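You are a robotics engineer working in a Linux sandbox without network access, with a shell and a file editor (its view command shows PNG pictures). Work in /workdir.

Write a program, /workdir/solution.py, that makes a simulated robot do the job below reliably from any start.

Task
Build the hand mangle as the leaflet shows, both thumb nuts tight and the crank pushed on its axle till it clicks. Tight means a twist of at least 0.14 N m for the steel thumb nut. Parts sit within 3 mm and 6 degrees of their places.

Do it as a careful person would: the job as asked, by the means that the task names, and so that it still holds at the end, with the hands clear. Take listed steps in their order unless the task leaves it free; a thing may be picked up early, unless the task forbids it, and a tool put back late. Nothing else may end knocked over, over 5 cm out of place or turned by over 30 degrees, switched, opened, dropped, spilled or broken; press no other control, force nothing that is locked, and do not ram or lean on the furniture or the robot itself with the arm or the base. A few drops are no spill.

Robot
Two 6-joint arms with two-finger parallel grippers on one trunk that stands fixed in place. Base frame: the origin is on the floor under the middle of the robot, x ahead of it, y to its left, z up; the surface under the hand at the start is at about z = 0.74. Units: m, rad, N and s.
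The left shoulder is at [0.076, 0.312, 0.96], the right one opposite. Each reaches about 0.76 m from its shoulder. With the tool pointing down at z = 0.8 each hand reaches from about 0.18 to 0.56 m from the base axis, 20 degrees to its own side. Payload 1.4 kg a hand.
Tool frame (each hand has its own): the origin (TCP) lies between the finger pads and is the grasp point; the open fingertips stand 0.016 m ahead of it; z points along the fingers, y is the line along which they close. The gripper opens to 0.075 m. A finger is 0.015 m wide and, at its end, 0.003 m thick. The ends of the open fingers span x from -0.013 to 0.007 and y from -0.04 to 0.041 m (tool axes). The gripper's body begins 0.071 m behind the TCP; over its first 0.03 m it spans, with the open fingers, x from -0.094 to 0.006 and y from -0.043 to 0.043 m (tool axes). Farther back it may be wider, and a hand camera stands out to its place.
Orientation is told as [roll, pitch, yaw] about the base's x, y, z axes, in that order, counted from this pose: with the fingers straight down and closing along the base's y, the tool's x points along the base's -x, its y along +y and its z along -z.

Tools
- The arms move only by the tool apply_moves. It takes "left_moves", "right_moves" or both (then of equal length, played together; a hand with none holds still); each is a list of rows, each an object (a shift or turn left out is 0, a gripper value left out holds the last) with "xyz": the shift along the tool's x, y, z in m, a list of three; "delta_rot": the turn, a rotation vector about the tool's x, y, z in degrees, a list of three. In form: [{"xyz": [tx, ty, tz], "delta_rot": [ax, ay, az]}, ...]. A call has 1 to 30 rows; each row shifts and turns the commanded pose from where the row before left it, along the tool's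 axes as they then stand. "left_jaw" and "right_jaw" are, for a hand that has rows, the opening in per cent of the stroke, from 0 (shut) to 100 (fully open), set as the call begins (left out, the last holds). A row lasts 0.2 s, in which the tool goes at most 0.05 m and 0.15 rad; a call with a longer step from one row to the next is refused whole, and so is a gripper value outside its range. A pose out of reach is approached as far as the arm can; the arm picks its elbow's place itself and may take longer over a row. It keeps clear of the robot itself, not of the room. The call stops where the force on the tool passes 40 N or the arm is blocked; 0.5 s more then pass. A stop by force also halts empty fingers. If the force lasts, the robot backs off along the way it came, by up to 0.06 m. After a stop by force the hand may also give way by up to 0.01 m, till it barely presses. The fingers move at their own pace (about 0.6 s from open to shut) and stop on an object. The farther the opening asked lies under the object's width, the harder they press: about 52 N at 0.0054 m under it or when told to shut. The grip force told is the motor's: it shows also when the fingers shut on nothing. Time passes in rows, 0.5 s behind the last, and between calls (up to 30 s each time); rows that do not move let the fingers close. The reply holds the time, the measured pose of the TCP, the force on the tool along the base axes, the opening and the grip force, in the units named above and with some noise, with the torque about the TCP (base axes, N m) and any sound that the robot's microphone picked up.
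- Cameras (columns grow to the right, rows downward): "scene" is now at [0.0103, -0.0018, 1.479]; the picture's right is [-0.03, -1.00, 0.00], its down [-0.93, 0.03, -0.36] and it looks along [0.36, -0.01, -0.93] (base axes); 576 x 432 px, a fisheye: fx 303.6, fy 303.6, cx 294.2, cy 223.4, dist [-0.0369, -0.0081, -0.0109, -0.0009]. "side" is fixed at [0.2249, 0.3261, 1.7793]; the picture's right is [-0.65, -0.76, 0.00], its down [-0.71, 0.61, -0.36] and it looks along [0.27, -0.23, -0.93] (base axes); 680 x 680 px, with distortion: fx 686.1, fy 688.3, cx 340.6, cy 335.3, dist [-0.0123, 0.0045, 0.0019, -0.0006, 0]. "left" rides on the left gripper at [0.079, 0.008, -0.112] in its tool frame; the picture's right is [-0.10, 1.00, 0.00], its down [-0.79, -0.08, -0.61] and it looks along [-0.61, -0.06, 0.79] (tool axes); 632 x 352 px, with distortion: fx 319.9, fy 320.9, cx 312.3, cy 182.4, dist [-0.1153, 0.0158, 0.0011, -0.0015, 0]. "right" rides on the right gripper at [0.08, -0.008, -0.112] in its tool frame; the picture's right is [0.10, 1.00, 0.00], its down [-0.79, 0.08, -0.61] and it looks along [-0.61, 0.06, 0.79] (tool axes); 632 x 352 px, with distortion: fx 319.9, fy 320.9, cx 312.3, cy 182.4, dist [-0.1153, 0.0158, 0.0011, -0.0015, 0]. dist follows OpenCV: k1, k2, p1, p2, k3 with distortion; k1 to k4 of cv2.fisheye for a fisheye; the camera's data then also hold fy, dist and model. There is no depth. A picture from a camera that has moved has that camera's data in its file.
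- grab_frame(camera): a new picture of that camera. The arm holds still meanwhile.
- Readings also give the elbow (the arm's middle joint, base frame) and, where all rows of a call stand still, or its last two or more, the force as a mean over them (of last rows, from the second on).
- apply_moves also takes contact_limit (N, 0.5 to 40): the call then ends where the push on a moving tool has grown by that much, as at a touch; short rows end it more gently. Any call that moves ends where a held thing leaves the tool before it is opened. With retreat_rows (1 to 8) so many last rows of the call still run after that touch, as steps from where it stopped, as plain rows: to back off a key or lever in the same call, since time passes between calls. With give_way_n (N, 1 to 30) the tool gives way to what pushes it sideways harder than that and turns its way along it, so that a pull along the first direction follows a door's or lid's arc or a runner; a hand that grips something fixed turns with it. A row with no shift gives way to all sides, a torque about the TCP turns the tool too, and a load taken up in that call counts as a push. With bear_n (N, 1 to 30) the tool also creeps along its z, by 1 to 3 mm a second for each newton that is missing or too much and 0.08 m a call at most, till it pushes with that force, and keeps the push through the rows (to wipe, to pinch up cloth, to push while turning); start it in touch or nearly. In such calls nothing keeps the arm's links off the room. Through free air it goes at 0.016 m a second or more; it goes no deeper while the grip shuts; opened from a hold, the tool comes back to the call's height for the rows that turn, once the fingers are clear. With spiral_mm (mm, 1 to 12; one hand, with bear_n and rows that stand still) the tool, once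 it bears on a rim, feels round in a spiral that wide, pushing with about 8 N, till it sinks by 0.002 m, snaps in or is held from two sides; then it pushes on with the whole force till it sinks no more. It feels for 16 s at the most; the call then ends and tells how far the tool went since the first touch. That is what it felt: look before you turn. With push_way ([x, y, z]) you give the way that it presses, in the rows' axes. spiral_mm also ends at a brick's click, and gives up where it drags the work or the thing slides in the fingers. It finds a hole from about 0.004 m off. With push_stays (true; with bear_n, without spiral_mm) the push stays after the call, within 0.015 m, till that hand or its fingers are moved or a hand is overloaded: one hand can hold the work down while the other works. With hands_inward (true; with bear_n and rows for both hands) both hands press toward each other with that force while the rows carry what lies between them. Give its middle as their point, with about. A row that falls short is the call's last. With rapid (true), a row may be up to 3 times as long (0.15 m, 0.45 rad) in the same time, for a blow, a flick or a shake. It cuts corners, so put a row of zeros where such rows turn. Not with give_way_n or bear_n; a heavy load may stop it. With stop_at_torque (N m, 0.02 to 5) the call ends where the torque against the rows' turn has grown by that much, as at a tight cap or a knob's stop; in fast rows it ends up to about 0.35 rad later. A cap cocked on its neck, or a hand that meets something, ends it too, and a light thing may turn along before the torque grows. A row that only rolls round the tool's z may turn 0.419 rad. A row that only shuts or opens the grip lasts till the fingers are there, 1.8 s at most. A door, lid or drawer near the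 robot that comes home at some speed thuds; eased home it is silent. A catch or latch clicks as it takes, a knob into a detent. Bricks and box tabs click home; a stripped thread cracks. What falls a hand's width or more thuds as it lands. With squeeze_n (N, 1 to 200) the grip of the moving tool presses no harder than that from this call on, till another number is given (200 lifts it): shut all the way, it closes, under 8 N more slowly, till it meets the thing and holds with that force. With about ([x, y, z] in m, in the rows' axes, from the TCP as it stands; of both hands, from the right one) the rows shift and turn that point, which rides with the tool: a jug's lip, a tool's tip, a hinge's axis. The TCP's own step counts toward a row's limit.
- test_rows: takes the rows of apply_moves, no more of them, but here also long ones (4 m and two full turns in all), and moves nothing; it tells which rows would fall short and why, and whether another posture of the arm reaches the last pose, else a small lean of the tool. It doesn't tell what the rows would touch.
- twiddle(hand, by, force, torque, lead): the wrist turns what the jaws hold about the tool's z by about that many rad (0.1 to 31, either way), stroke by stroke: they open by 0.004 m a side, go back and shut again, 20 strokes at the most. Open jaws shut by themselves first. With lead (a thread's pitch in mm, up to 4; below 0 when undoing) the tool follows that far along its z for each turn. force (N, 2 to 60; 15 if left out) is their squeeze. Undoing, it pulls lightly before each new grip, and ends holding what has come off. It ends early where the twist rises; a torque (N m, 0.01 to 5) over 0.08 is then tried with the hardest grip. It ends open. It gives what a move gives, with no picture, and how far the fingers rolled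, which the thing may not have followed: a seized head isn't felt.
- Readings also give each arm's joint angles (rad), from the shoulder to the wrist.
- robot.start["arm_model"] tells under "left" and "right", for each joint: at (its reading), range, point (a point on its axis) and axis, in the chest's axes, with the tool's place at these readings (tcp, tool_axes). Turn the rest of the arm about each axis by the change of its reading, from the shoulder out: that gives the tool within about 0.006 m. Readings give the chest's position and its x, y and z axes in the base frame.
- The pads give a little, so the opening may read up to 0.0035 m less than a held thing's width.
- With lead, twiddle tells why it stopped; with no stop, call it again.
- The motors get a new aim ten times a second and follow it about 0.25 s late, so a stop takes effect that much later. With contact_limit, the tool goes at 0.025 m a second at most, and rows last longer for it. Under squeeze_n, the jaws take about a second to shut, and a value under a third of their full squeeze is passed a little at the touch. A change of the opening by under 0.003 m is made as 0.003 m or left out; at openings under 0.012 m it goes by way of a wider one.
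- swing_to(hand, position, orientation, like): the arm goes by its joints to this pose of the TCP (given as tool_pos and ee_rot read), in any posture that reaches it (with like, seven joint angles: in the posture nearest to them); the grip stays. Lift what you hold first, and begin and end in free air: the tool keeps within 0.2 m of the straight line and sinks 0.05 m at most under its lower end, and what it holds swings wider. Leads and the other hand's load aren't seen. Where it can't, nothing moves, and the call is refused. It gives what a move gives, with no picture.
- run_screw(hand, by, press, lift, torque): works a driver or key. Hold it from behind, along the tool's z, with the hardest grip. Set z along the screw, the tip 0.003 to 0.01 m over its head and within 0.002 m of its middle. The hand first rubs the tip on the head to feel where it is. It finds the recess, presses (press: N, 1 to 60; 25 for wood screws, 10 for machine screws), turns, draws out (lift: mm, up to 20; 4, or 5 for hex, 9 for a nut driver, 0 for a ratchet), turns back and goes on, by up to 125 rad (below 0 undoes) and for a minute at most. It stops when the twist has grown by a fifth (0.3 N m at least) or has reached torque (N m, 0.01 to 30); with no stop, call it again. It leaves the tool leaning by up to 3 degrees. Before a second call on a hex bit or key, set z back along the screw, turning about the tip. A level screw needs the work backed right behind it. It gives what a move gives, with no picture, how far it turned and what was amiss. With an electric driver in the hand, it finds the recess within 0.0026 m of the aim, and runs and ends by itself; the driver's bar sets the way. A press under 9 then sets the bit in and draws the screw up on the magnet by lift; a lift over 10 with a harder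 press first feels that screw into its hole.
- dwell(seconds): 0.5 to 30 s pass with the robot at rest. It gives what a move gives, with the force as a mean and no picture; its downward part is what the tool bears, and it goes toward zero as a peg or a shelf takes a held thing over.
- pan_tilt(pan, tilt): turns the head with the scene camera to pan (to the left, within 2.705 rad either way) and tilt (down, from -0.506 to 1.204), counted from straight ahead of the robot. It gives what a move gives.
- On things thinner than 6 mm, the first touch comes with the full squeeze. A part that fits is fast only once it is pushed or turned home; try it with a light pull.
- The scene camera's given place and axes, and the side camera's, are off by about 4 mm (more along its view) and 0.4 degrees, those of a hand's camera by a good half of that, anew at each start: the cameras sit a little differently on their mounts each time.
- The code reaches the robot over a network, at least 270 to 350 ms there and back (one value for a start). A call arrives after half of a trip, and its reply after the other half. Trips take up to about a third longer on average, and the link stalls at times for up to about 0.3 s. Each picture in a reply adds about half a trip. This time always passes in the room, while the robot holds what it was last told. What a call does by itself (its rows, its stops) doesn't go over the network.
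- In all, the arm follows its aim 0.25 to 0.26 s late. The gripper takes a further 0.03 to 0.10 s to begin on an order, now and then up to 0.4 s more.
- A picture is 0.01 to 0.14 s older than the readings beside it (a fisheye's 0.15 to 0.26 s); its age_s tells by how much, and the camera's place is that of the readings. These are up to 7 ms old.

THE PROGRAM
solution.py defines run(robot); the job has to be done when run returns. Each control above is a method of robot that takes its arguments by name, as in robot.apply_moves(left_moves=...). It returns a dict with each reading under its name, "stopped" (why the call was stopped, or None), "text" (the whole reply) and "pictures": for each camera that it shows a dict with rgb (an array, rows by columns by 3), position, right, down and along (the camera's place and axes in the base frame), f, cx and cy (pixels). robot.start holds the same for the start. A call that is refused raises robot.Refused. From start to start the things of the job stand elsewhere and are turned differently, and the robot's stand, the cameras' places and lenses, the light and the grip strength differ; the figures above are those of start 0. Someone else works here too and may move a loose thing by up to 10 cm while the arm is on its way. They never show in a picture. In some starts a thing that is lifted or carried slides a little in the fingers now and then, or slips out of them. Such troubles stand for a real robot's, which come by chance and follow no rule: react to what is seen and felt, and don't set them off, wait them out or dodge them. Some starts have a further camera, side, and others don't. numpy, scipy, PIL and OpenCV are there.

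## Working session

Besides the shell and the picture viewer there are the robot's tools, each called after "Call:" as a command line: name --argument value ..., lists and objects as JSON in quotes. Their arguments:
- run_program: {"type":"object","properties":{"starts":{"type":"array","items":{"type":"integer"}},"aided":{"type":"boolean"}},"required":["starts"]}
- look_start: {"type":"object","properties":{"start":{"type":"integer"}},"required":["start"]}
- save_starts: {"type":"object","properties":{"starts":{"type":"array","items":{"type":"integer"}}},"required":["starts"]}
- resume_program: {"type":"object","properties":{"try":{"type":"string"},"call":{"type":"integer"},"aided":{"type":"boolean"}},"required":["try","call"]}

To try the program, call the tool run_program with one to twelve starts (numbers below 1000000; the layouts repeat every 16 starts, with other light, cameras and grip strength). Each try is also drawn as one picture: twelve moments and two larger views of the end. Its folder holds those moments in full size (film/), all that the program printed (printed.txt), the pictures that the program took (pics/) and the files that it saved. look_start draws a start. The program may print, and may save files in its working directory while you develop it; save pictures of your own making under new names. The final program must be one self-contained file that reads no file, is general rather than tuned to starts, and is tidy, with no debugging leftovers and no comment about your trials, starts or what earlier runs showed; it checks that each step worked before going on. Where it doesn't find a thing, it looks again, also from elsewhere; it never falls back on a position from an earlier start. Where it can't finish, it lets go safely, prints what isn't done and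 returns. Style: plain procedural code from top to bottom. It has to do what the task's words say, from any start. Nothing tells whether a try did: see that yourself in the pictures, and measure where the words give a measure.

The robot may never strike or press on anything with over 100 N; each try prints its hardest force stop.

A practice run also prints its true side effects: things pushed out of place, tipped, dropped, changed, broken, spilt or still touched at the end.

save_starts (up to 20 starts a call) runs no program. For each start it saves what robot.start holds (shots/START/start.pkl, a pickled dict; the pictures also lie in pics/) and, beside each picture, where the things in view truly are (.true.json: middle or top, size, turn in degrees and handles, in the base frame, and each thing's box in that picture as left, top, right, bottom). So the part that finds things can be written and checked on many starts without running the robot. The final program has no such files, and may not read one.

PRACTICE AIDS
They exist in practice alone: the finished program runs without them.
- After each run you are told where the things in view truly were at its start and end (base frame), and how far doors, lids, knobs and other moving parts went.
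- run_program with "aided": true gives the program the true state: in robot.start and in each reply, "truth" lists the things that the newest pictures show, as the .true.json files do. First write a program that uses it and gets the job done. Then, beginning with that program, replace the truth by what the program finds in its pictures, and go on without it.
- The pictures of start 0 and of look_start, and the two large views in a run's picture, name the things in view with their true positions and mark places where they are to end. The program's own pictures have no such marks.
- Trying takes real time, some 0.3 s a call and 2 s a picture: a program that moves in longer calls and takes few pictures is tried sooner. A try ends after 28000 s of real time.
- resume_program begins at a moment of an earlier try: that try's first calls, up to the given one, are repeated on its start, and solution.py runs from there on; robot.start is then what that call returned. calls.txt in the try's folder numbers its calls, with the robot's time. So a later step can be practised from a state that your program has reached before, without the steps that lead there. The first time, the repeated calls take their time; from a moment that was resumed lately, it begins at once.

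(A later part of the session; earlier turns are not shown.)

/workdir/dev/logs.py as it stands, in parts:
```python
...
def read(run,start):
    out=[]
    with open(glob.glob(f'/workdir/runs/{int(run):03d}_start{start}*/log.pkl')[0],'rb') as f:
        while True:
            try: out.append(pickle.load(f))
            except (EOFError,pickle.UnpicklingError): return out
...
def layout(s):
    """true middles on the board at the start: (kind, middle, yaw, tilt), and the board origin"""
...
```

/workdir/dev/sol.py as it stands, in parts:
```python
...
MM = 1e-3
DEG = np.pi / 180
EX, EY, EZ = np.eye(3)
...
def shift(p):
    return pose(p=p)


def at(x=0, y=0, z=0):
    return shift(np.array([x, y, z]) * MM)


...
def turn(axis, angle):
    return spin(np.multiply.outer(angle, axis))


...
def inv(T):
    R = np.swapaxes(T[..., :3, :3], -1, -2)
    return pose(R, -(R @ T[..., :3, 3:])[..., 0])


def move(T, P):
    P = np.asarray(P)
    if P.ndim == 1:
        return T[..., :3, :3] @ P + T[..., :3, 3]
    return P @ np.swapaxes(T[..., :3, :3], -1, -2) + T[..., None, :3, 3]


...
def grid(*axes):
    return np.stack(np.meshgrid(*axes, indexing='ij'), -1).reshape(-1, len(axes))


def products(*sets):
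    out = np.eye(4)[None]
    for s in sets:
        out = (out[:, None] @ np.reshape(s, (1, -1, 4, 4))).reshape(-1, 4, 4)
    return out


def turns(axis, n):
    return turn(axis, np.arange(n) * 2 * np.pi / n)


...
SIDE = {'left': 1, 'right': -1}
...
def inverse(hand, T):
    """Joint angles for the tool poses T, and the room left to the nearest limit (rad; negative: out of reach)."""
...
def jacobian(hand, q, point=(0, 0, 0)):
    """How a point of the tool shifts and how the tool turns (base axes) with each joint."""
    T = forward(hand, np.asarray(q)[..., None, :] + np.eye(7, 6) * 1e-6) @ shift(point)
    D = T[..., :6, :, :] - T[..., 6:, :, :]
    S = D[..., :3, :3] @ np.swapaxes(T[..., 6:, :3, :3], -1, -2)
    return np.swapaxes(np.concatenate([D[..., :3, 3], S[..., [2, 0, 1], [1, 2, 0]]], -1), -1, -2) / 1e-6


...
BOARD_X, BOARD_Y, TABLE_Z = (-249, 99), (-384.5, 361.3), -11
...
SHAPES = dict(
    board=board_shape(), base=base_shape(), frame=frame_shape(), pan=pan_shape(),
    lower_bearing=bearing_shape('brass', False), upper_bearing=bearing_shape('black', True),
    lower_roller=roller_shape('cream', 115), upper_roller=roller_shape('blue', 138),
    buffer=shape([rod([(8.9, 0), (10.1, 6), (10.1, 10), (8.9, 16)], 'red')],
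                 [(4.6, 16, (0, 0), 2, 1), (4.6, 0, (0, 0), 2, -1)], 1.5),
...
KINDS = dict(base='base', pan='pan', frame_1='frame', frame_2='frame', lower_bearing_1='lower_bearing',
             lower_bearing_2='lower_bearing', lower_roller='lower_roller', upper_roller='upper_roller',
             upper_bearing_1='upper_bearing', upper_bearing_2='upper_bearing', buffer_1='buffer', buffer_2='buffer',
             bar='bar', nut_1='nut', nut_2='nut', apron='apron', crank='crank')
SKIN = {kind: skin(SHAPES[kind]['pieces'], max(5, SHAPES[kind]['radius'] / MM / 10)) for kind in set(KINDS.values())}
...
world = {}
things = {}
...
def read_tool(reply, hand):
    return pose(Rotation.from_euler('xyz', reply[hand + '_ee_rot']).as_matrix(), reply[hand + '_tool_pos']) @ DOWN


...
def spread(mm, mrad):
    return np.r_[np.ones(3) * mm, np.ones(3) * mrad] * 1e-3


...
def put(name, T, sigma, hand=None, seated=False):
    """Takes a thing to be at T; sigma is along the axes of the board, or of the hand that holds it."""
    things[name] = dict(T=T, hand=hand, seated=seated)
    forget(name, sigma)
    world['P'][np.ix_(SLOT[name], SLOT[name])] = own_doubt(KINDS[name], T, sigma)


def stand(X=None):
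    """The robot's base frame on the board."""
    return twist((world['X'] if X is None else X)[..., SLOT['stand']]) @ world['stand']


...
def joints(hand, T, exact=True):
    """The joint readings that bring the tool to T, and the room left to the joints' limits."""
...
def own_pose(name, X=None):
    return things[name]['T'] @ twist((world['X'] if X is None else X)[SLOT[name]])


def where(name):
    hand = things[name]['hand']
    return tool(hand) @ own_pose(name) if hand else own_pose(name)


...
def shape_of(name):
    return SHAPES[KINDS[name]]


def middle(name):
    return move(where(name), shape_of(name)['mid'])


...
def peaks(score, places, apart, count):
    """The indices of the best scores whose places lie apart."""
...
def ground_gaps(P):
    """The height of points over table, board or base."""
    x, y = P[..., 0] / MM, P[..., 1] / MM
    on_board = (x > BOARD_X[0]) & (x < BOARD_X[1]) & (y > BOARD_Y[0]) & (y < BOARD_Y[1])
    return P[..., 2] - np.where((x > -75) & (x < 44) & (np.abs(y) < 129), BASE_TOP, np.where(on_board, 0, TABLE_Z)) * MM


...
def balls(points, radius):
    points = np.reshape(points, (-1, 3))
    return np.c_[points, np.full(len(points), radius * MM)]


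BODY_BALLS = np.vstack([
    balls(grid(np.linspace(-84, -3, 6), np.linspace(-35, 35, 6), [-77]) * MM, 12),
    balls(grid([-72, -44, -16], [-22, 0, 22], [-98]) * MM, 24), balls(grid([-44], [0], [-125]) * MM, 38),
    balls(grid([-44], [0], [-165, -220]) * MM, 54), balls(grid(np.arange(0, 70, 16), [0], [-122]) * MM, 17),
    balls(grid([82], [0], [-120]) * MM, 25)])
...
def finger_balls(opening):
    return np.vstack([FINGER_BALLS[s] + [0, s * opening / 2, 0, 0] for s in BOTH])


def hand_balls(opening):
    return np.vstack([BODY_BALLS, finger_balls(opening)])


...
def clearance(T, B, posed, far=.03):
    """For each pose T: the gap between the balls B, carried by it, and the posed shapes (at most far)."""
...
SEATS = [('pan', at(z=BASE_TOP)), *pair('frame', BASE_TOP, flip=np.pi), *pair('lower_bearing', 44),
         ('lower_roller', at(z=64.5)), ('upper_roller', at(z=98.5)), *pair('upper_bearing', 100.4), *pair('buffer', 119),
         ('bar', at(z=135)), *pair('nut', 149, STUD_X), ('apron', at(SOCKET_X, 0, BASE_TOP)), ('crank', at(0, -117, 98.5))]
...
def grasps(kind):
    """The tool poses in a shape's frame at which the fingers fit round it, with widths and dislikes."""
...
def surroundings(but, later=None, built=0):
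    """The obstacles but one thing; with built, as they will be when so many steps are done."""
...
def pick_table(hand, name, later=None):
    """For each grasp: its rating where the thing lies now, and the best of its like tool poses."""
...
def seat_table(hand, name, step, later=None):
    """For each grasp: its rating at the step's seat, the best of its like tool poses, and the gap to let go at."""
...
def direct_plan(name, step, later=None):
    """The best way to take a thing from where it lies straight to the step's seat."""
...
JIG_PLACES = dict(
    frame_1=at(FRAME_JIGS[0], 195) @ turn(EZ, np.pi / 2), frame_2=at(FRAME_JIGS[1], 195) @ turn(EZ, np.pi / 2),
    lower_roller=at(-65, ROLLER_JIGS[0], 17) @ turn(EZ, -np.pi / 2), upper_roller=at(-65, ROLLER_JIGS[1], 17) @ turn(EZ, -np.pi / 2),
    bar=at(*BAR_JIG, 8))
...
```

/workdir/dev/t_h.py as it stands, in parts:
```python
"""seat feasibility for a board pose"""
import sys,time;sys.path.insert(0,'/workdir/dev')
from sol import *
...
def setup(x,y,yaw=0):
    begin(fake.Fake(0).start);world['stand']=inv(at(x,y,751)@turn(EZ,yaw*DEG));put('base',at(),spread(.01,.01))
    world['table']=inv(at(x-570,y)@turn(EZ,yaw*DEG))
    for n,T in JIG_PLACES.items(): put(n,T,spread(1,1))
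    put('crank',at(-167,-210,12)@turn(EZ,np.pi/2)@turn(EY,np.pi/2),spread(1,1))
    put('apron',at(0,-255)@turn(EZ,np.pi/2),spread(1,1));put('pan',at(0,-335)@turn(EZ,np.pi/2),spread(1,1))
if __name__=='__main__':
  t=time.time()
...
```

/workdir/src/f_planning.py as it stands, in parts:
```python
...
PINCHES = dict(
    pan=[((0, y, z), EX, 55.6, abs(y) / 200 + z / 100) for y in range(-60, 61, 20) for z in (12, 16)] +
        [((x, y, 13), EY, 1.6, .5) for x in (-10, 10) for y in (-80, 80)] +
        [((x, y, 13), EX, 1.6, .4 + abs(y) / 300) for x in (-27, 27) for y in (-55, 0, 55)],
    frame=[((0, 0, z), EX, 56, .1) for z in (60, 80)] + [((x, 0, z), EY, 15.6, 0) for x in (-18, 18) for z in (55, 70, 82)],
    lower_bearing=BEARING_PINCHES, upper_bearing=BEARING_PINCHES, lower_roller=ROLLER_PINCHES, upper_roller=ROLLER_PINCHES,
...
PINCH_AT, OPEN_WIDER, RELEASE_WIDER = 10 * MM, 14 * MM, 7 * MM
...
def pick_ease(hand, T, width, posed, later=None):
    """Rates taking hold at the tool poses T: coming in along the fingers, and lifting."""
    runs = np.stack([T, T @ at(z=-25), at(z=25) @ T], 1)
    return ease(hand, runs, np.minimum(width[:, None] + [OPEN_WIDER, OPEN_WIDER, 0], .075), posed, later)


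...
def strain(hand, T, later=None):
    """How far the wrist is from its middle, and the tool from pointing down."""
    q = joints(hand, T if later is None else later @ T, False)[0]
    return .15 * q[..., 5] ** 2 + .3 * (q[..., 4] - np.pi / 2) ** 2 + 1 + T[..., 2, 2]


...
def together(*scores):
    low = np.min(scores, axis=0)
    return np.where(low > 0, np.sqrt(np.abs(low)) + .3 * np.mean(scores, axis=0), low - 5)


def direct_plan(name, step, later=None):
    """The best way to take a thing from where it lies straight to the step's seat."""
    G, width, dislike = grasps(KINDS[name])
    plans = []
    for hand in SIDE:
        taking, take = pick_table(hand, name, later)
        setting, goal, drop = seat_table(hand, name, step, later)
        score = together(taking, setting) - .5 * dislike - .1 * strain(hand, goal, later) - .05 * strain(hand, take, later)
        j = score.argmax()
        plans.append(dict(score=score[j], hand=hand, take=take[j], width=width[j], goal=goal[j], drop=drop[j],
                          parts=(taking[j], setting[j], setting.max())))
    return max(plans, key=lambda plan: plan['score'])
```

```bash
cd /workdir && ls src dev/t_h.py && cat > dev/t_i.py <<'E'
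import sys;sys.path.insert(0,'/workdir/dev')
from t_h import *
def told(T): 
    z=T[:3,2];y=T[:3,1]
    return 'p%s z%s y%s'%((T[:3,3]*1e3).round().astype(int),z.round(2),y.round(1))
for x,y,yaw in eval(sys.argv[1]):
    setup(x,y,yaw)
    loose=dict(lower_bearing=[(-110,100,40),(-120,-60,-70)],upper_bearing=[(-150,200,10),(-120,30,80)],buffer=[(-100,150,0),(-150,-330,0)],nut=[(-70,-180,0),(-200,-300,0)])
    for k,L in loose.items():
        for i,(a,b,c) in enumerate(L): put(f'{k}_{i+1}',at(a,b)@turn(EZ,c*DEG),spread(1,1))
    for step,(kind,seat) in enumerate(SEATS):
        name=[n for n in KINDS if KINDS[n]==kind and not(n in things and things[n]['seated'])][0]
        t=time.time();p=direct_plan(name,step)
        print(name,p['hand'][0],'%.2f'%p['score'],np.array(p['parts']),'w%.0f drop%.0f'%(p['width']*1e3,p['drop']*1e3),'take',told(p['take']),'goal',told(p['goal']),'%.1fs'%(time.time()-t))
        put(name,seat,spread(1,1),seated=True)
E
python3 dev/t_i.py "[(440,28,-6)]"
```

```text
dev/t_h.py

src:
a_geometry.py
b_shapes.py
c_belief.py
d_seeing.py
d_spotting.py
e_moving.py
f_planning.py
g_start.py
pan r 0.74 [1.   0.64 0.66] w2 drop0 take p[ -57 -362   23] z[ 0.17  0.   -0.98] y[0. 1. 0.] goal p[ 27 -57  45] z[-0.    0.17 -0.98] y[-1. -0.  0.] 0.3s
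frame_1 l 1.27 [1. 1. 1.] w16 drop0 take p[-20 210  91] z[ 0.    0.34 -0.94] y[-1.  0.  0.] goal p[ 15  97 113] z[ 0.34  0.   -0.94] y[0. 1. 0.] 0.1s
frame_2 l 1.23 [1. 1. 1.] w16 drop0 take p[ 55 183  90] z[-0.   -0.64 -0.77] y[ 1. -0. -0.] goal p[ 12 -97 112] z[ 0.64 -0.   -0.77] y[ 0.  1. -0.] 0.1s
lower_bearing_1 l 1.14 [1.   0.99 1.  ] w26 drop0 take p[-115   96   23] z[ 0.49  0.41 -0.77] y[-0.6  0.8  0. ] goal p[-6 97 67] z[ 0.64  0.   -0.77] y[0. 1. 0.] 0.6s
lower_bearing_2 r 1.13 [1.   0.93 1.  ] w26 drop0 take p[-122  -55   22] z[-0.  0. -1.] y[-0.9 -0.3  0. ] goal p[  5 -97  66] z[ 0.  0. -1.] y[0. 1. 0.] 0.5s
lower_roller l 1.28 [1. 1. 1.] w34 drop0 take p[-67 341  27] z[ 0.17  0.   -0.98] y[0. 1. 0.] goal p[-2  2 74] z[ 0.17 -0.17 -0.97] y[ 1.  -0.   0.2] 1.3s
upper_roller l 1.09 [1.  0.9 1. ] w34 drop0 take p[-43 277  27] z[-0.17 -0.   -0.98] y[ 0.  1. -0.] goal p[ -3  22 108] z[ 0.34 -0.17 -0.93] y[-0.9  0.  -0.3] 0.7s
upper_bearing_1 l 1.00 [1.   0.78 0.86] w26 drop7 take p[-152  200   28] z[ 0.17  0.03 -0.98] y[-0.2  1.   0. ] goal p[ -2  97 128] z[ 0.17  0.   -0.98] y[0. 1. 0.] 0.4s
upper_bearing_2 r 0.99 [1.   0.78 0.86] w26 drop7 take p[-120   28   28] z[ 0.03  0.17 -0.98] y[-1.   0.2  0. ] goal p[ -2 -97 128] z[ 0.17  0.   -0.98] y[0. 1. 0.] 0.4s
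buffer_1 l 1.19 [1. 1. 1.] w20 drop0 take p[-102  149   22] z[ 0.15  0.09 -0.98] y[-0.5  0.9  0. ] goal p[ -2  97 141] z[ 0.17  0.   -0.98] y[0. 1. 0.] 0.8s
buffer_2 r 1.22 [1.   0.97 1.  ] w20 drop0 take p[-150 -330   20] z[ 0.  0. -1.] y[-0.7  0.7  0. ] goal p[  0 -97 139] z[ 0. -0. -1.] y[0.3 1.  0. ] 0.7s
bar r 1.28 [1. 1. 1.] w54 drop0 take p[-190  -13   24] z[-0.    0.34 -0.94] y[-1. -0.  0.] goal p[  0  -3 151] z[-0.    0.34 -0.94] y[-1. -0.  0.] 0.3s
nut_1 l 1.13 [0.93 0.87 0.87] w24 drop0 take p[ -70 -180   21] z[ 0.  0. -1.] y[ 0.3 -1.   0. ] goal p[ 18  97 170] z[-0. -0. -1.] y[-1.  0.  0.] 0.2s
nut_2 r 1.08 [0.76 1.   1.  ] w24 drop0 take p[-200 -300   21] z[ 0. -0. -1.] y[1.  0.3 0. ] goal p[-18 -97 170] z[-0.  0. -1.] y[-0.7 -0.7  0. ] 0.1s
apron r 1.10 [1. 1. 1.] w40 drop0 take p[  -6 -251   59] z[ 0.62 -0.37 -0.7 ] y[ 0.   0.9 -0.5] goal p[-59  -6  81] z[ 0.37  0.62 -0.7 ] y[-0.9  0.  -0.5] 0.7s
crank r 1.10 [0.89 0.84 0.84] w7 drop8 take p[-152 -250   21] z[ 0.    0.5  -0.87] y[-1.  0.  0.] goal p[ -30 -132  126] z[ 0.  0. -1.] y[0. 1. 0.] 0.5s
```

```bash
cd /workdir && python3 - <<'E'
import sys;sys.path.insert(0,'/workdir/dev')
from t_h import *
setup(440,28,-6)
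G,w,d=grasps('pan')
a,T=pick_table('right','pan');b,S,dr=seat_table('right','pan',0)
i=np.flatnonzero((w>.05)&(b>0))
for j in i[np.argsort(-b[i])][:12]: print('%.2f %.2f'%(a[j],b[j]),(G[j][:3,3]*1e3).round(),G[j][:3,2].round(2),G[j][:3,1].round(1),'|',S[j][:3,2].round(2),joints('right',S[j])[1].round(2),T[j][:3,2].round(2),joints('right',T[j])[1].round(2), clearance(T[j],hand_balls(.0696),surroundings('pan')))
E
```

```text
1.00 0.29 [ -0. -60.  26.] [ 0. -0. -1.] [-1. -0.  0.] | [ 0. -0. -1.] 0.44 [-0.  0. -1.] 0.97 0.006705883026309308
1.00 0.29 [-0. 60. 26.] [ 0. -0. -1.] [1. 0. 0.] | [-0.  0. -1.] 0.44 [ 0.  0. -1.] 0.97 0.006705883026309308
1.00 0.25 [ -0. -40.  26.] [ 0. -0. -1.] [-1. -0.  0.] | [ 0. -0. -1.] 0.29 [-0.  0. -1.] 0.93 0.006705883026309308
1.00 0.25 [-0. 40. 26.] [ 0. -0. -1.] [1. 0. 0.] | [-0.  0. -1.] 0.29 [ 0.  0. -1.] 0.93 0.006705883026309308
1.00 0.06 [ -0. -40.  22.] [ 0. -0. -1.] [-1. -0.  0.] | [ 0. -0. -1.] 0.29 [-0.  0. -1.] 0.94 0.005676481008715924
1.00 0.06 [-0. 40. 22.] [ 0. -0. -1.] [1. 0. 0.] | [-0.  0. -1.] 0.29 [ 0.  0. -1.] 0.94 0.005676481008715924
1.00 0.01 [ -0. -60.  22.] [ 0. -0. -1.] [-1. -0.  0.] | [ 0. -0. -1.] 0.45 [-0.  0. -1.] 0.98 0.005676481008715924
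1.00 0.01 [-0. 60. 22.] [ 0. -0. -1.] [1. 0. 0.] | [-0.  0. -1.] 0.45 [ 0.  0. -1.] 0.98 0.005676481008715924
```

```bash
cd /workdir && python3 - <<'E'
import sys;sys.path.insert(0,'/workdir/dev')
from sol import *
import logs
np.set_printoptions(precision=2,suppress=True,linewidth=200)
for s in (1,2,3,4):
  for h in SIDE:
    A=[];B=[]
    for r in logs.read(7,s):
        if r['kind']=='move' and r['name']=='apply_moves' and h+'_moves' in r['rows']:
            q=inverse(h,read_tool(r['reply'],h))[0];W=np.r_[r['reply'][h+'_contact_force'],r['reply'][h+'_torque']]
            A.append(q-r['aims'][h]);B.append(jacobian(h,q).T@W)
    A=np.array(A);B=np.array(B)
    print(s,h,len(A),np.array([np.polyfit(A[:,j],B[:,j],1)[0] for j in range(6)]),np.array([np.corrcoef(A[:,j],B[:,j])[0,1] for j in range(6)]),B.std(0))
print(r['kind']);r=[r for r in logs.read(7,1) if r['kind']=='move'][5];print(r['reply']['text'][:1500])
E
```

```text
1 left 7 [50.58 -4.16 49.94  6.68 -0.6   0.9 ] [ 0.91 -0.21  0.89  0.13 -0.06  0.3 ] [0.2  0.38 0.68 0.44 0.08 0.02]
1 right 7 [ 33.72  -6.58  41.26 -18.18  -1.09   2.25] [ 0.81 -0.55  0.9  -0.51 -0.12  0.47] [0.2  0.26 0.68 0.52 0.1  0.05]
2 left 7 [-18.62 -11.5   35.14  14.88   1.93   3.4 ] [-0.45 -0.73  0.71  0.39  0.27  0.74] [0.09 0.29 0.59 0.41 0.05 0.04]
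2 right 7 [47.38 -5.3  40.73 -8.88 -7.22  4.19] [ 0.61 -0.45  0.83 -0.26 -0.68  0.87] [0.23 0.22 0.56 0.43 0.11 0.05]
3 left 7 [ 24.19  -4.61  54.58 -11.41 -11.4    1.3 ] [ 0.52 -0.25  0.97 -0.17 -0.73  0.45] [0.23 0.36 0.77 0.5  0.1  0.03]
3 right 7 [ 26.94   0.51  22.22 -16.21   8.71   1.98] [ 0.45  0.04  0.77 -0.62  0.58  0.61] [0.21 0.22 0.47 0.36 0.1  0.03]
4 left 7 [12.76  4.   30.16 -5.56  4.31  2.28] [ 0.4   0.31  0.92 -0.26  0.51  0.84] [0.15 0.21 0.44 0.29 0.09 0.03]
4 right 7 [ 37.19 -10.97  47.21 -10.93   4.41  -0.01] [ 0.83 -0.64  0.85 -0.26  0.44 -0.  ] [0.18 0.3  0.67 0.45 0.1  0.03]
end
time: 20.3
left_tool_pos: [0.3693, 0.2445, 0.8569]
left_ee_rot: [-0.019, -0.145, -0.112]
left_contact_force: [2.2, 0.4, 0.5]
left_torque: [0.02, 0.02, 0.01]
left_opening: 0.075
left_gripper_force: 0.0
left_joint angles: [0.164, 0.295, 0.0, 1.974, 0.728, 1.56, 0.052]
left_elbow: [0.1549, 0.2841, 1.2129]
right_tool_pos: [0.2992, -0.5194, 1.0062]
right_ee_rot: [-0.007, -0.277, -0.607]
right_contact_force: [0.8, -0.9, 1.4]
right_torque: [0.01, 0.07, -0.01]
right_opening: 0.075
right_gripper_force: 0.1
right_joint angles: [-0.74, 0.113, 0.0, 1.588, 1.162, 1.541, -0.129]
right_elbow: [0.0969, -0.3339, 1.2219]
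left joints allow a turn about the tool's z of: [2.094, -2.094]
chest position: [-0.0001, -0.0001, 0.9599]
chest axes: [[1.0, 0.0, 0.0], [0.0, 1.0, 0.0], [0.0, 0.0, 1.0]]
head pan, tilt: [0.002, 1.098]
```

```bash
cd /workdir
python3 - <<'E'
p='/workdir/src/f_planning.py';s=open(p).read()
s=s.replace("""        [((x, y, 13), EY, 1.6, .5) for x in (-10, 10) for y in (-80, 80)] +
        [((x, y, 13), EX, 1.6, .4 + abs(y) / 300) for x in (-27, 27) for y in (-55, 0, 55)],""",
"""        [((0, y, 15), EY, 1.6, .8) for y in (-80, 80)] +
        [((x, y, 15), EX, 1.6, .15 + abs(y) / 100) for x in (-27, 27) for y in range(-60, 61, 20)],""")
s=s.replace("""        plans.append(dict(score=score[j], hand=hand, take=take[j], width=width[j], goal=goal[j], drop=drop[j],
                          parts=(taking[j], setting[j], setting.max())))
    return max(plans, key=lambda plan: plan['score'])
""","""        plans.append(dict(score=score[j], hand=hand, take=inv(own_pose(name)) @ take[j], width=width[j],
                          goal=goal[j], grasp=G[j], drop=drop[j]))
    return max(plans, key=lambda plan: plan['score'])


def grounded(kind, T):
    return shift(-move(T, SHAPES[kind]['V'])[..., 2].min(-1)[..., None] * EZ) @ T


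def rests(kind):
    \"\"\"The poses in which a shape stands firmly on a flat top, the usual one first.\"\"\"
    T = grounded(kind, np.array([turn(EY, np.pi / 2)] * (kind == 'crank') + [*turns(EY, 4), *turn(EX, [np.pi / 2, -np.pi / 2])]))
    P = move(T, SKIN[kind])
    aside = np.where(P[..., 2:] < .0016, (P - P.mean(1, keepdims=True)) @ turns(EZ, 12)[:, :3, 0].T, -1).max(1).min(1)
    return T[(aside > .14 * P[..., 2].mean(1)) | (np.arange(len(T)) == 0)]


def flat_ease(T, width):
    \"\"\"Rates tool poses by the hand's room over a flat top at height 0.\"\"\"
    def room(B):
        return (T[..., 2, :3] @ B[:, :3].T + T[..., 2, 3:] - B[:, 3]).min(-1)
    fingers = room(finger_balls(0)) - np.abs(T[..., 2, 1]) * (width + OPEN_WIDER) / 2
    return np.minimum(np.minimum(room(BODY_BALLS) / .01, fingers / .004), 1)


def reach_ease(hand, T, later=None):
    room = joints(hand, T if later is None else later @ T, False)[1]
    return np.minimum((room - .06) / .15, 1)


def free_places(name, rest):
    \"\"\"Poses on the board in which a thing would lie well clear of the others.\"\"\"
    kind = KINDS[name]
    centred = shift(-move(rest, SHAPES[kind]['mid']) * [1, 1, 0])
    T = products(shift(grid(np.arange(-200, 61, 32), np.arange(-330, 320, 32), [0]) * MM), turns(EZ, 12), centred)
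    points = move(rest, SKIN[kind][::len(SKIN[kind]) // 50 + 1])
    P = move(T, points) / MM
    T = T[((P[..., 0] > BOARD_X[0] + 20) & (P[..., 0] < BOARD_X[1] - 5) & (P[..., 1] > BOARD_Y[0] + 10) & (P[..., 1] < BOARD_Y[1] - 10)).all(1)]
    others = [(dict(SHAPES['board'], pieces=SHAPES['board']['pieces'][1:]), at())] + surroundings(name)[3:]
    gap = clearance(T, balls(points, 0), others, .025)
    return T[gap > .01], gap[gap > .01] / .025


def staging_plan(name, step, later=None):
    \"\"\"The best way to lay a thing down anew so that it can go to its seat from there, or be set upright.\"\"\"
    kind = KINDS[name]
    G, width, dislike = grasps(kind)
    tilts = np.array([0, -10, 10, -20, 20] if SHAPES[kind]['radius'] < .03 else [0]) * DEG
    R = rests(kind)
    # put_down[rest, tilt, grasp]: the tool's pose as the thing, tilted about the line of the pinch, touches the top
    put_down = grounded(kind, R[:, None, None] @ G @ turn(EY, tilts)[:, None] @ inv(G)) @ G
    putting = np.minimum(flat_ease(put_down, width), np.where(np.abs(put_down[..., 2, 1]) < .6, 1 - np.abs(tilts)[:, None] * 1.8, -1))
    lying = flat_ease(R[:, None] @ G, width)
    taking, take = zip(*(pick_table(hand, name) for hand in SIDE))
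    setting = np.array([seat_table(hand, name, step, later)[0] for hand in SIDE])
    direct = np.minimum(lying[:, None], setting).max((1, 2)) > 0
    hands, plans = list(SIDE), []
    for r, rest in enumerate(R):
        onward = together(*np.broadcast_arrays(lying[r], setting if direct[r] else [putting[direct].max((0, 1), initial=-1)] * 2))
        now = together(*np.broadcast_arrays(np.array(taking), putting[r].max(0))) - .5 * dislike
        if now.max() < -1 or onward.max() < -1:
            continue
        places, roomy = free_places(name, rest)
        ranked = []
        for table, poses, moved in ((now, put_down[r, putting[r].argmax(0), np.arange(len(G))], None), (onward - .5 * dislike, rest @ G, later)):
            options = [(h, j) for h in range(2) for j in peaks(table[h], np.c_[G[:, :3, 1:3].reshape(-1, 6), G[:, :3, 3] * 10], .2, 7) if table[h, j] > -1]
            T = np.array([places @ poses[j] for h, j in options])
            score = np.array([table[h, j] + 1.5 * reach_ease(hands[h], t, moved) - .1 * strain(hands[h], t, moved) for (h, j), t in zip(options, T)])
            ranked.append((np.array(options)[score.argmax(0)], T[score.argmax(0), np.arange(len(places))], score.max(0)))
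        (first, goal, a), (second, again, b) = ranked
        far = np.linalg.norm(places[:, :3, 3] - middle(name), axis=1)
        total = a + .7 * b + .5 * roomy - .6 * far + 1.5 * direct[r] - .3 * (r > 0)
        for i in peaks(total, places[:, :2, [0, 3]].reshape(-1, 4) * [.05, 1, .05, 1], .02, 25):
            (h, j), (k, m) = first[i], second[i]
            here = pick_ease(hands[h], at(z=1) @ goal[i][None], width[[j]], surroundings(name))[0]
            next_time = pick_ease(hands[k], again[i][None], width[[m]], surroundings(name, later), later)[0]
            plans.append(dict(score=total[i] + together(here) + .2 * together(next_time), possible=here > 0, hand=hands[h],
                              take=inv(own_pose(name)) @ take[h][j], width=width[j], goal=goal[i], grasp=G[j], rest=places[i] @ rest))
    return max((plan for plan in plans if plan['possible']), key=lambda plan: plan['score'], default=None)


def handle_plan(hand, later):
    \"\"\"The best hold on the base or a jig for one hand to move the board by later.\"\"\"
    G, width, dislike = grasps('base')
    own = np.flatnonzero((G[:, 1, 3] * SIDE[hand] > 0) & (G[:, 2, 2] < -.2))
    G, width = G[own], width[own]
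    scores = [pick_ease(hand, G, width, surroundings(None, moved), moved) for moved in (None, later)]
    j = (together(*scores) - dislike[own] - .1 * strain(hand, G)).argmax()
    return dict(score=together(*scores)[j], hand=hand, take=G[j], width=width[j])
""")
open(p,'w').write(s)
E
./mk; cat > dev/t_j.py <<'E'
"""plans every layout from the true start poses"""
import sys;sys.path.insert(0,'/workdir/dev')
from t_h import *
import logs
def told(T): return 'p%s z%s'%((T[:3,3]*1e3).round().astype(int),T[:3,2].round(1))
def lay(s):
    truth,o=logs.layout(s);setup(o[0]*1e3,o[1]*1e3);world['table']=at();n={}
    for k,p,yaw,tilt in truth:
        if k in('bar','frame','crank') or 'roller' in k: continue
        n[k]=n.get(k,0)+1;name=k if k in('pan','apron') else f'{k}_{n[k]}'
        R=turn(EZ,(yaw+90)*DEG)
        if tilt: R=(turn(EY,-tilt*DEG) if p[0]<-.24 and tilt<44.5 or 46<tilt<60 and p[0]<-.24 else turn(EX,tilt*DEG) if tilt<60 and tilt!=45 else R@turn(EX,tilt*DEG)@inv(R))@R
        T=shift(p)@R@shift(-SHAPES[k]['mid']);T=shift(-ground_gaps(move(T,SKIN[k])).min()*EZ)@T
        put(name,T,spread(1,1))
    return o
if __name__=='__main__':
  for s in map(int,sys.argv[1:]):
    lay(s);t=time.time();out=[]
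    later=stand()@at(440,28,751)@turn(EZ,-6*DEG)
    out.append('handles '+' '.join('%.1f %s'%(p['score'],told(p['take'])) for p in (handle_plan(h,later) for h in SIDE)))
    kinds=[k for k,x in SEATS]
    for name in sorted(things,key=lambda n:-shape_of(n)['radius']):
        if name=='base': continue
        P=move(own_pose(name),shape_of(name)['V']);m=middle(name)
        safe=P[:,2].min()>-.002 and own_pose(name)[2,2]>.99 or name in JIG_PLACES or name=='crank'
        safe&=BOARD_X[0]+8<m[0]*1e3<BOARD_X[1]-12 and BOARD_Y[0]+8<m[1]*1e3
        after=max(pick_table(h,name,later)[0].max() for h in SIDE)
        if safe and after>.4: continue
        step=kinds.index(KINDS[name])+(kinds.count(KINDS[name])>1 and m[1]<0)
        p=staging_plan(name,step,later)
        out.append(f'{name}{(m*1e3).round()} t{np.arccos(own_pose(name)[2,2])/DEG:.0f} a{after:.1f}:'+('NONE' if p is None else '%s %.1f up%.0f'%(p['hand'][0],p['score'],p['rest'][2,2])))
        if p: put(name,p['rest'],spread(1,1))
    world['stand']=inv(later)@world['stand'];world['table']=inv(later);out.append('| %.0fs'%(time.time()-t))
    for step,(kind,seat) in enumerate(SEATS):
        for tries in range(4):
            names=[n for n in KINDS if KINDS[n]==kind and not things[n]['seated']]
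            name=max(names,key=lambda n:middle(n)[1]+.1*-middle(n)[0])
            p=direct_plan(name,step)
            if p['score']>.45:
                if p['score']<.9: out.append('%s %.2f'%(name,p['score']))
                break
            q=staging_plan(name,step);out.append(f"{name}({p['score']:.1f})->"+('NONE' if q is None else '%.1f'%q['score']))
            if q is None: break
            put(name,q['rest'],spread(1,1))
        put(name,seat,spread(1,1),seated=True)
    later=world['table']
    out.append('back '+' '.join('%.1f %s'%(p['score'],told(p['take'])) for p in (handle_plan(h,later) for h in SIDE)))
    print(s,'%.0fs'%(time.time()-t),'; '.join(out),flush=True)
E
(python3 dev/t_j.py 0 2 4 6 & python3 dev/t_j.py 1 3 5 10; wait)
```

```text
1528 solution.py
0 16s handles 0.1 p[ 9 97 50] z[ 0.9  0.  -0.5] 0.3 p[-24 -93  66] z[ 0.7 -0.4 -0.6]; lower_bearing_2[-247.   40.    9.] tnan a0.9:l 7.9 up1; nut_2[-131. -396.   -0.] t53 a1.0:r 8.1 up1; | 7s; lower_bearing_2 0.72; nut_1(-6.0)->8.2; back 0.8 p[-34 195  19] z[ 0.2  0.  -1. ] 0.8 p[ -27 -255   19] z[ 0.2  0.  -1. ]
1 17s handles 0.1 p[ 9 99 50] z[ 0.8 -0.2 -0.5] 0.4 p[ -30 -255   18] z[ 0.5  0.  -0.9]; upper_bearing_2[-248. -125.   14.] t0 a0.3:r 7.9 up1; lower_bearing_1[-262.  119.    6.] t42 a0.4:l 7.9 up1; buffer_2[  59. -405.   -3.] t0 a1.0:r 7.6 up1; | 10s; lower_bearing_2 0.75; back 0.8 p[-34 195  19] z[ 0.2  0.  -1. ] 0.8 p[ -27 -255   19] z[ 0.2  0.  -1. ]
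3 18s handles 0.1 p[ 9 97 50] z[ 0.9  0.  -0.5] 1.1 p[ -25 -255   19] z[ 0.  0. -1.]; apron[  97. -312.   28.] t0 a1.0:r 7.9 up1; buffer_1[-249.   58.    8.] t0 a0.8:l 8.1 up1; buffer_2[-279. -169.   -3.] t180 a-0.9:r 8.2 up1; | 8s; lower_bearing_2(-5.2)->6.8; lower_bearing_1 0.82; nut_2 0.79; back 1.1 p[-32 195  19] z[ 0.  0. -1.] 1.1 p[ -25 -255   19] z[ 0.  0. -1.]
2 23s handles 0.1 p[ 9 95 50] z[ 0.8  0.2 -0.5] 0.1 p[ -25 -101   50] z[ 0.8  0.4 -0.5]; pan[  94. -350.    9.] t0 a1.0:r 7.5 up1; upper_bearing_1[-266.  -13.    8.] t29 a0.1:r 7.8 up1; upper_bearing_2[-263.  -62.   11.] t34 a-0.5:l 7.8 up1; lower_bearing_1[-261.  173.    6.] t40 a0.8:l 7.9 up1; nut_2[-267. -280.    1.] t90 a-0.3:r 7.3 up1; buffer_2[ -59. -384.    8.] t0 a1.0:r 8.1 up1; | 13s; lower_bearing_2(-5.2)->7.3; lower_bearing_2 0.70; nut_1(-6.0)->8.1; back 0.8 p[-34 195  19] z[ 0.2  0.  -1. ] 0.8 p[ -27 -255   19] z[ 0.2  0.  -1. ]
5 16s handles 0.1 p[ 9 95 50] z[ 0.8  0.2 -0.5] 0.3 p[-24 -93  66] z[ 0.7 -0.4 -0.6]; upper_bearing_2[-275.  217.    3.] t0 a0.3:l 7.8 up1; lower_bearing_2[-248.   31.    9.] t0 a0.5:r 8.0 up1; nut_1[-261. -124.   -0.] t54 a-0.3:l 7.4 up1; nut_2[-266. -187.    1.] t90 a-0.0:r 6.1 up0; buffer_1[-270. -324.   -3.] t0 a-1.0:r 8.1 up1; | 9s; lower_bearing_2 0.80; nut_2(-6.0)->8.0; back 1.1 p[-32 195  19] z[ 0.  0. -1.] 1.1 p[ -25 -255   19] z[ 0.  0. -1.]
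4 18s handles 0.1 p[ 9 99 50] z[ 0.8 -0.2 -0.5] 1.1 p[ -25 -255   19] z[ 0.  0. -1.]; lower_bearing_1[-261.   87.    8.] t39 a-0.5:l 7.8 up1; nut_2[-248. -167.    8.] t0 a0.3:r 8.2 up1; buffer_2[-115. -399.   -3.] t0 a1.0:r 8.2 up1; | 8s; upper_bearing_1(-5.3)->8.0; back 1.1 p[-32 195  19] z[ 0.  0. -1.] 1.1 p[ -25 -255   19] z[ 0.  0. -1.]
10 18s handles 0.1 p[ 9 97 50] z[ 0.9  0.  -0.5] 0.3 p[-24 -93  66] z[ 0.7 -0.4 -0.6]; upper_bearing_1[-244.  117.   14.] t0 a0.8:l 8.0 up1; upper_bearing_2[-246. -165.   14.] t0 a0.5:r 8.0 up1; nut_1[-263. -286.   -1.] t45 a-0.0:l 7.2 up1; buffer_1[-265.  -91.   -1.] t82 a-0.0:r 7.2 up0; buffer_2[-270.   29.   -3.] t0 a-0.5:l 8.1 up1; | 11s; nut_1(-6.0)->8.2; back 1.1 p[-32 195  19] z[ 0.  0. -1.] 1.1 p[ -25 -255   19] z[ 0.  0. -1.]
6 15s handles 0.1 p[ 9 99 50] z[ 0.8 -0.2 -0.5] 0.1 p[ -25 -101   50] z[ 0.8  0.4 -0.5]; lower_bearing_2[-248.   47.    9.] t0 a0.4:r 7.9 up1; nut_1[-188. -400.    1.] t90 a1.0:r 6.1 up0; buffer_1[-262. -236.   -3.] t0 a-0.8:r 6.4 up1; | 7s; nut_1(-6.0)->7.6; back 0.6 p[-11 195  18] z[ 0.3  0.  -0.9] 0.8 p[ -27 -255   19] z[ 0.2  0.  -1. ]/workdir/dev/t_j.py:31: RuntimeWarning: invalid value encountered in arccos
  out.append(f'{name}{(m*1e3).round()} t{np.arccos(own_pose(name)[2,2])/DEG:.0f} a{after:.1f}:'+('NONE' if p is None else '%s %.1f up%.0f'%(p['hand'][0],p['score'],p['rest'][2,2])))
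```

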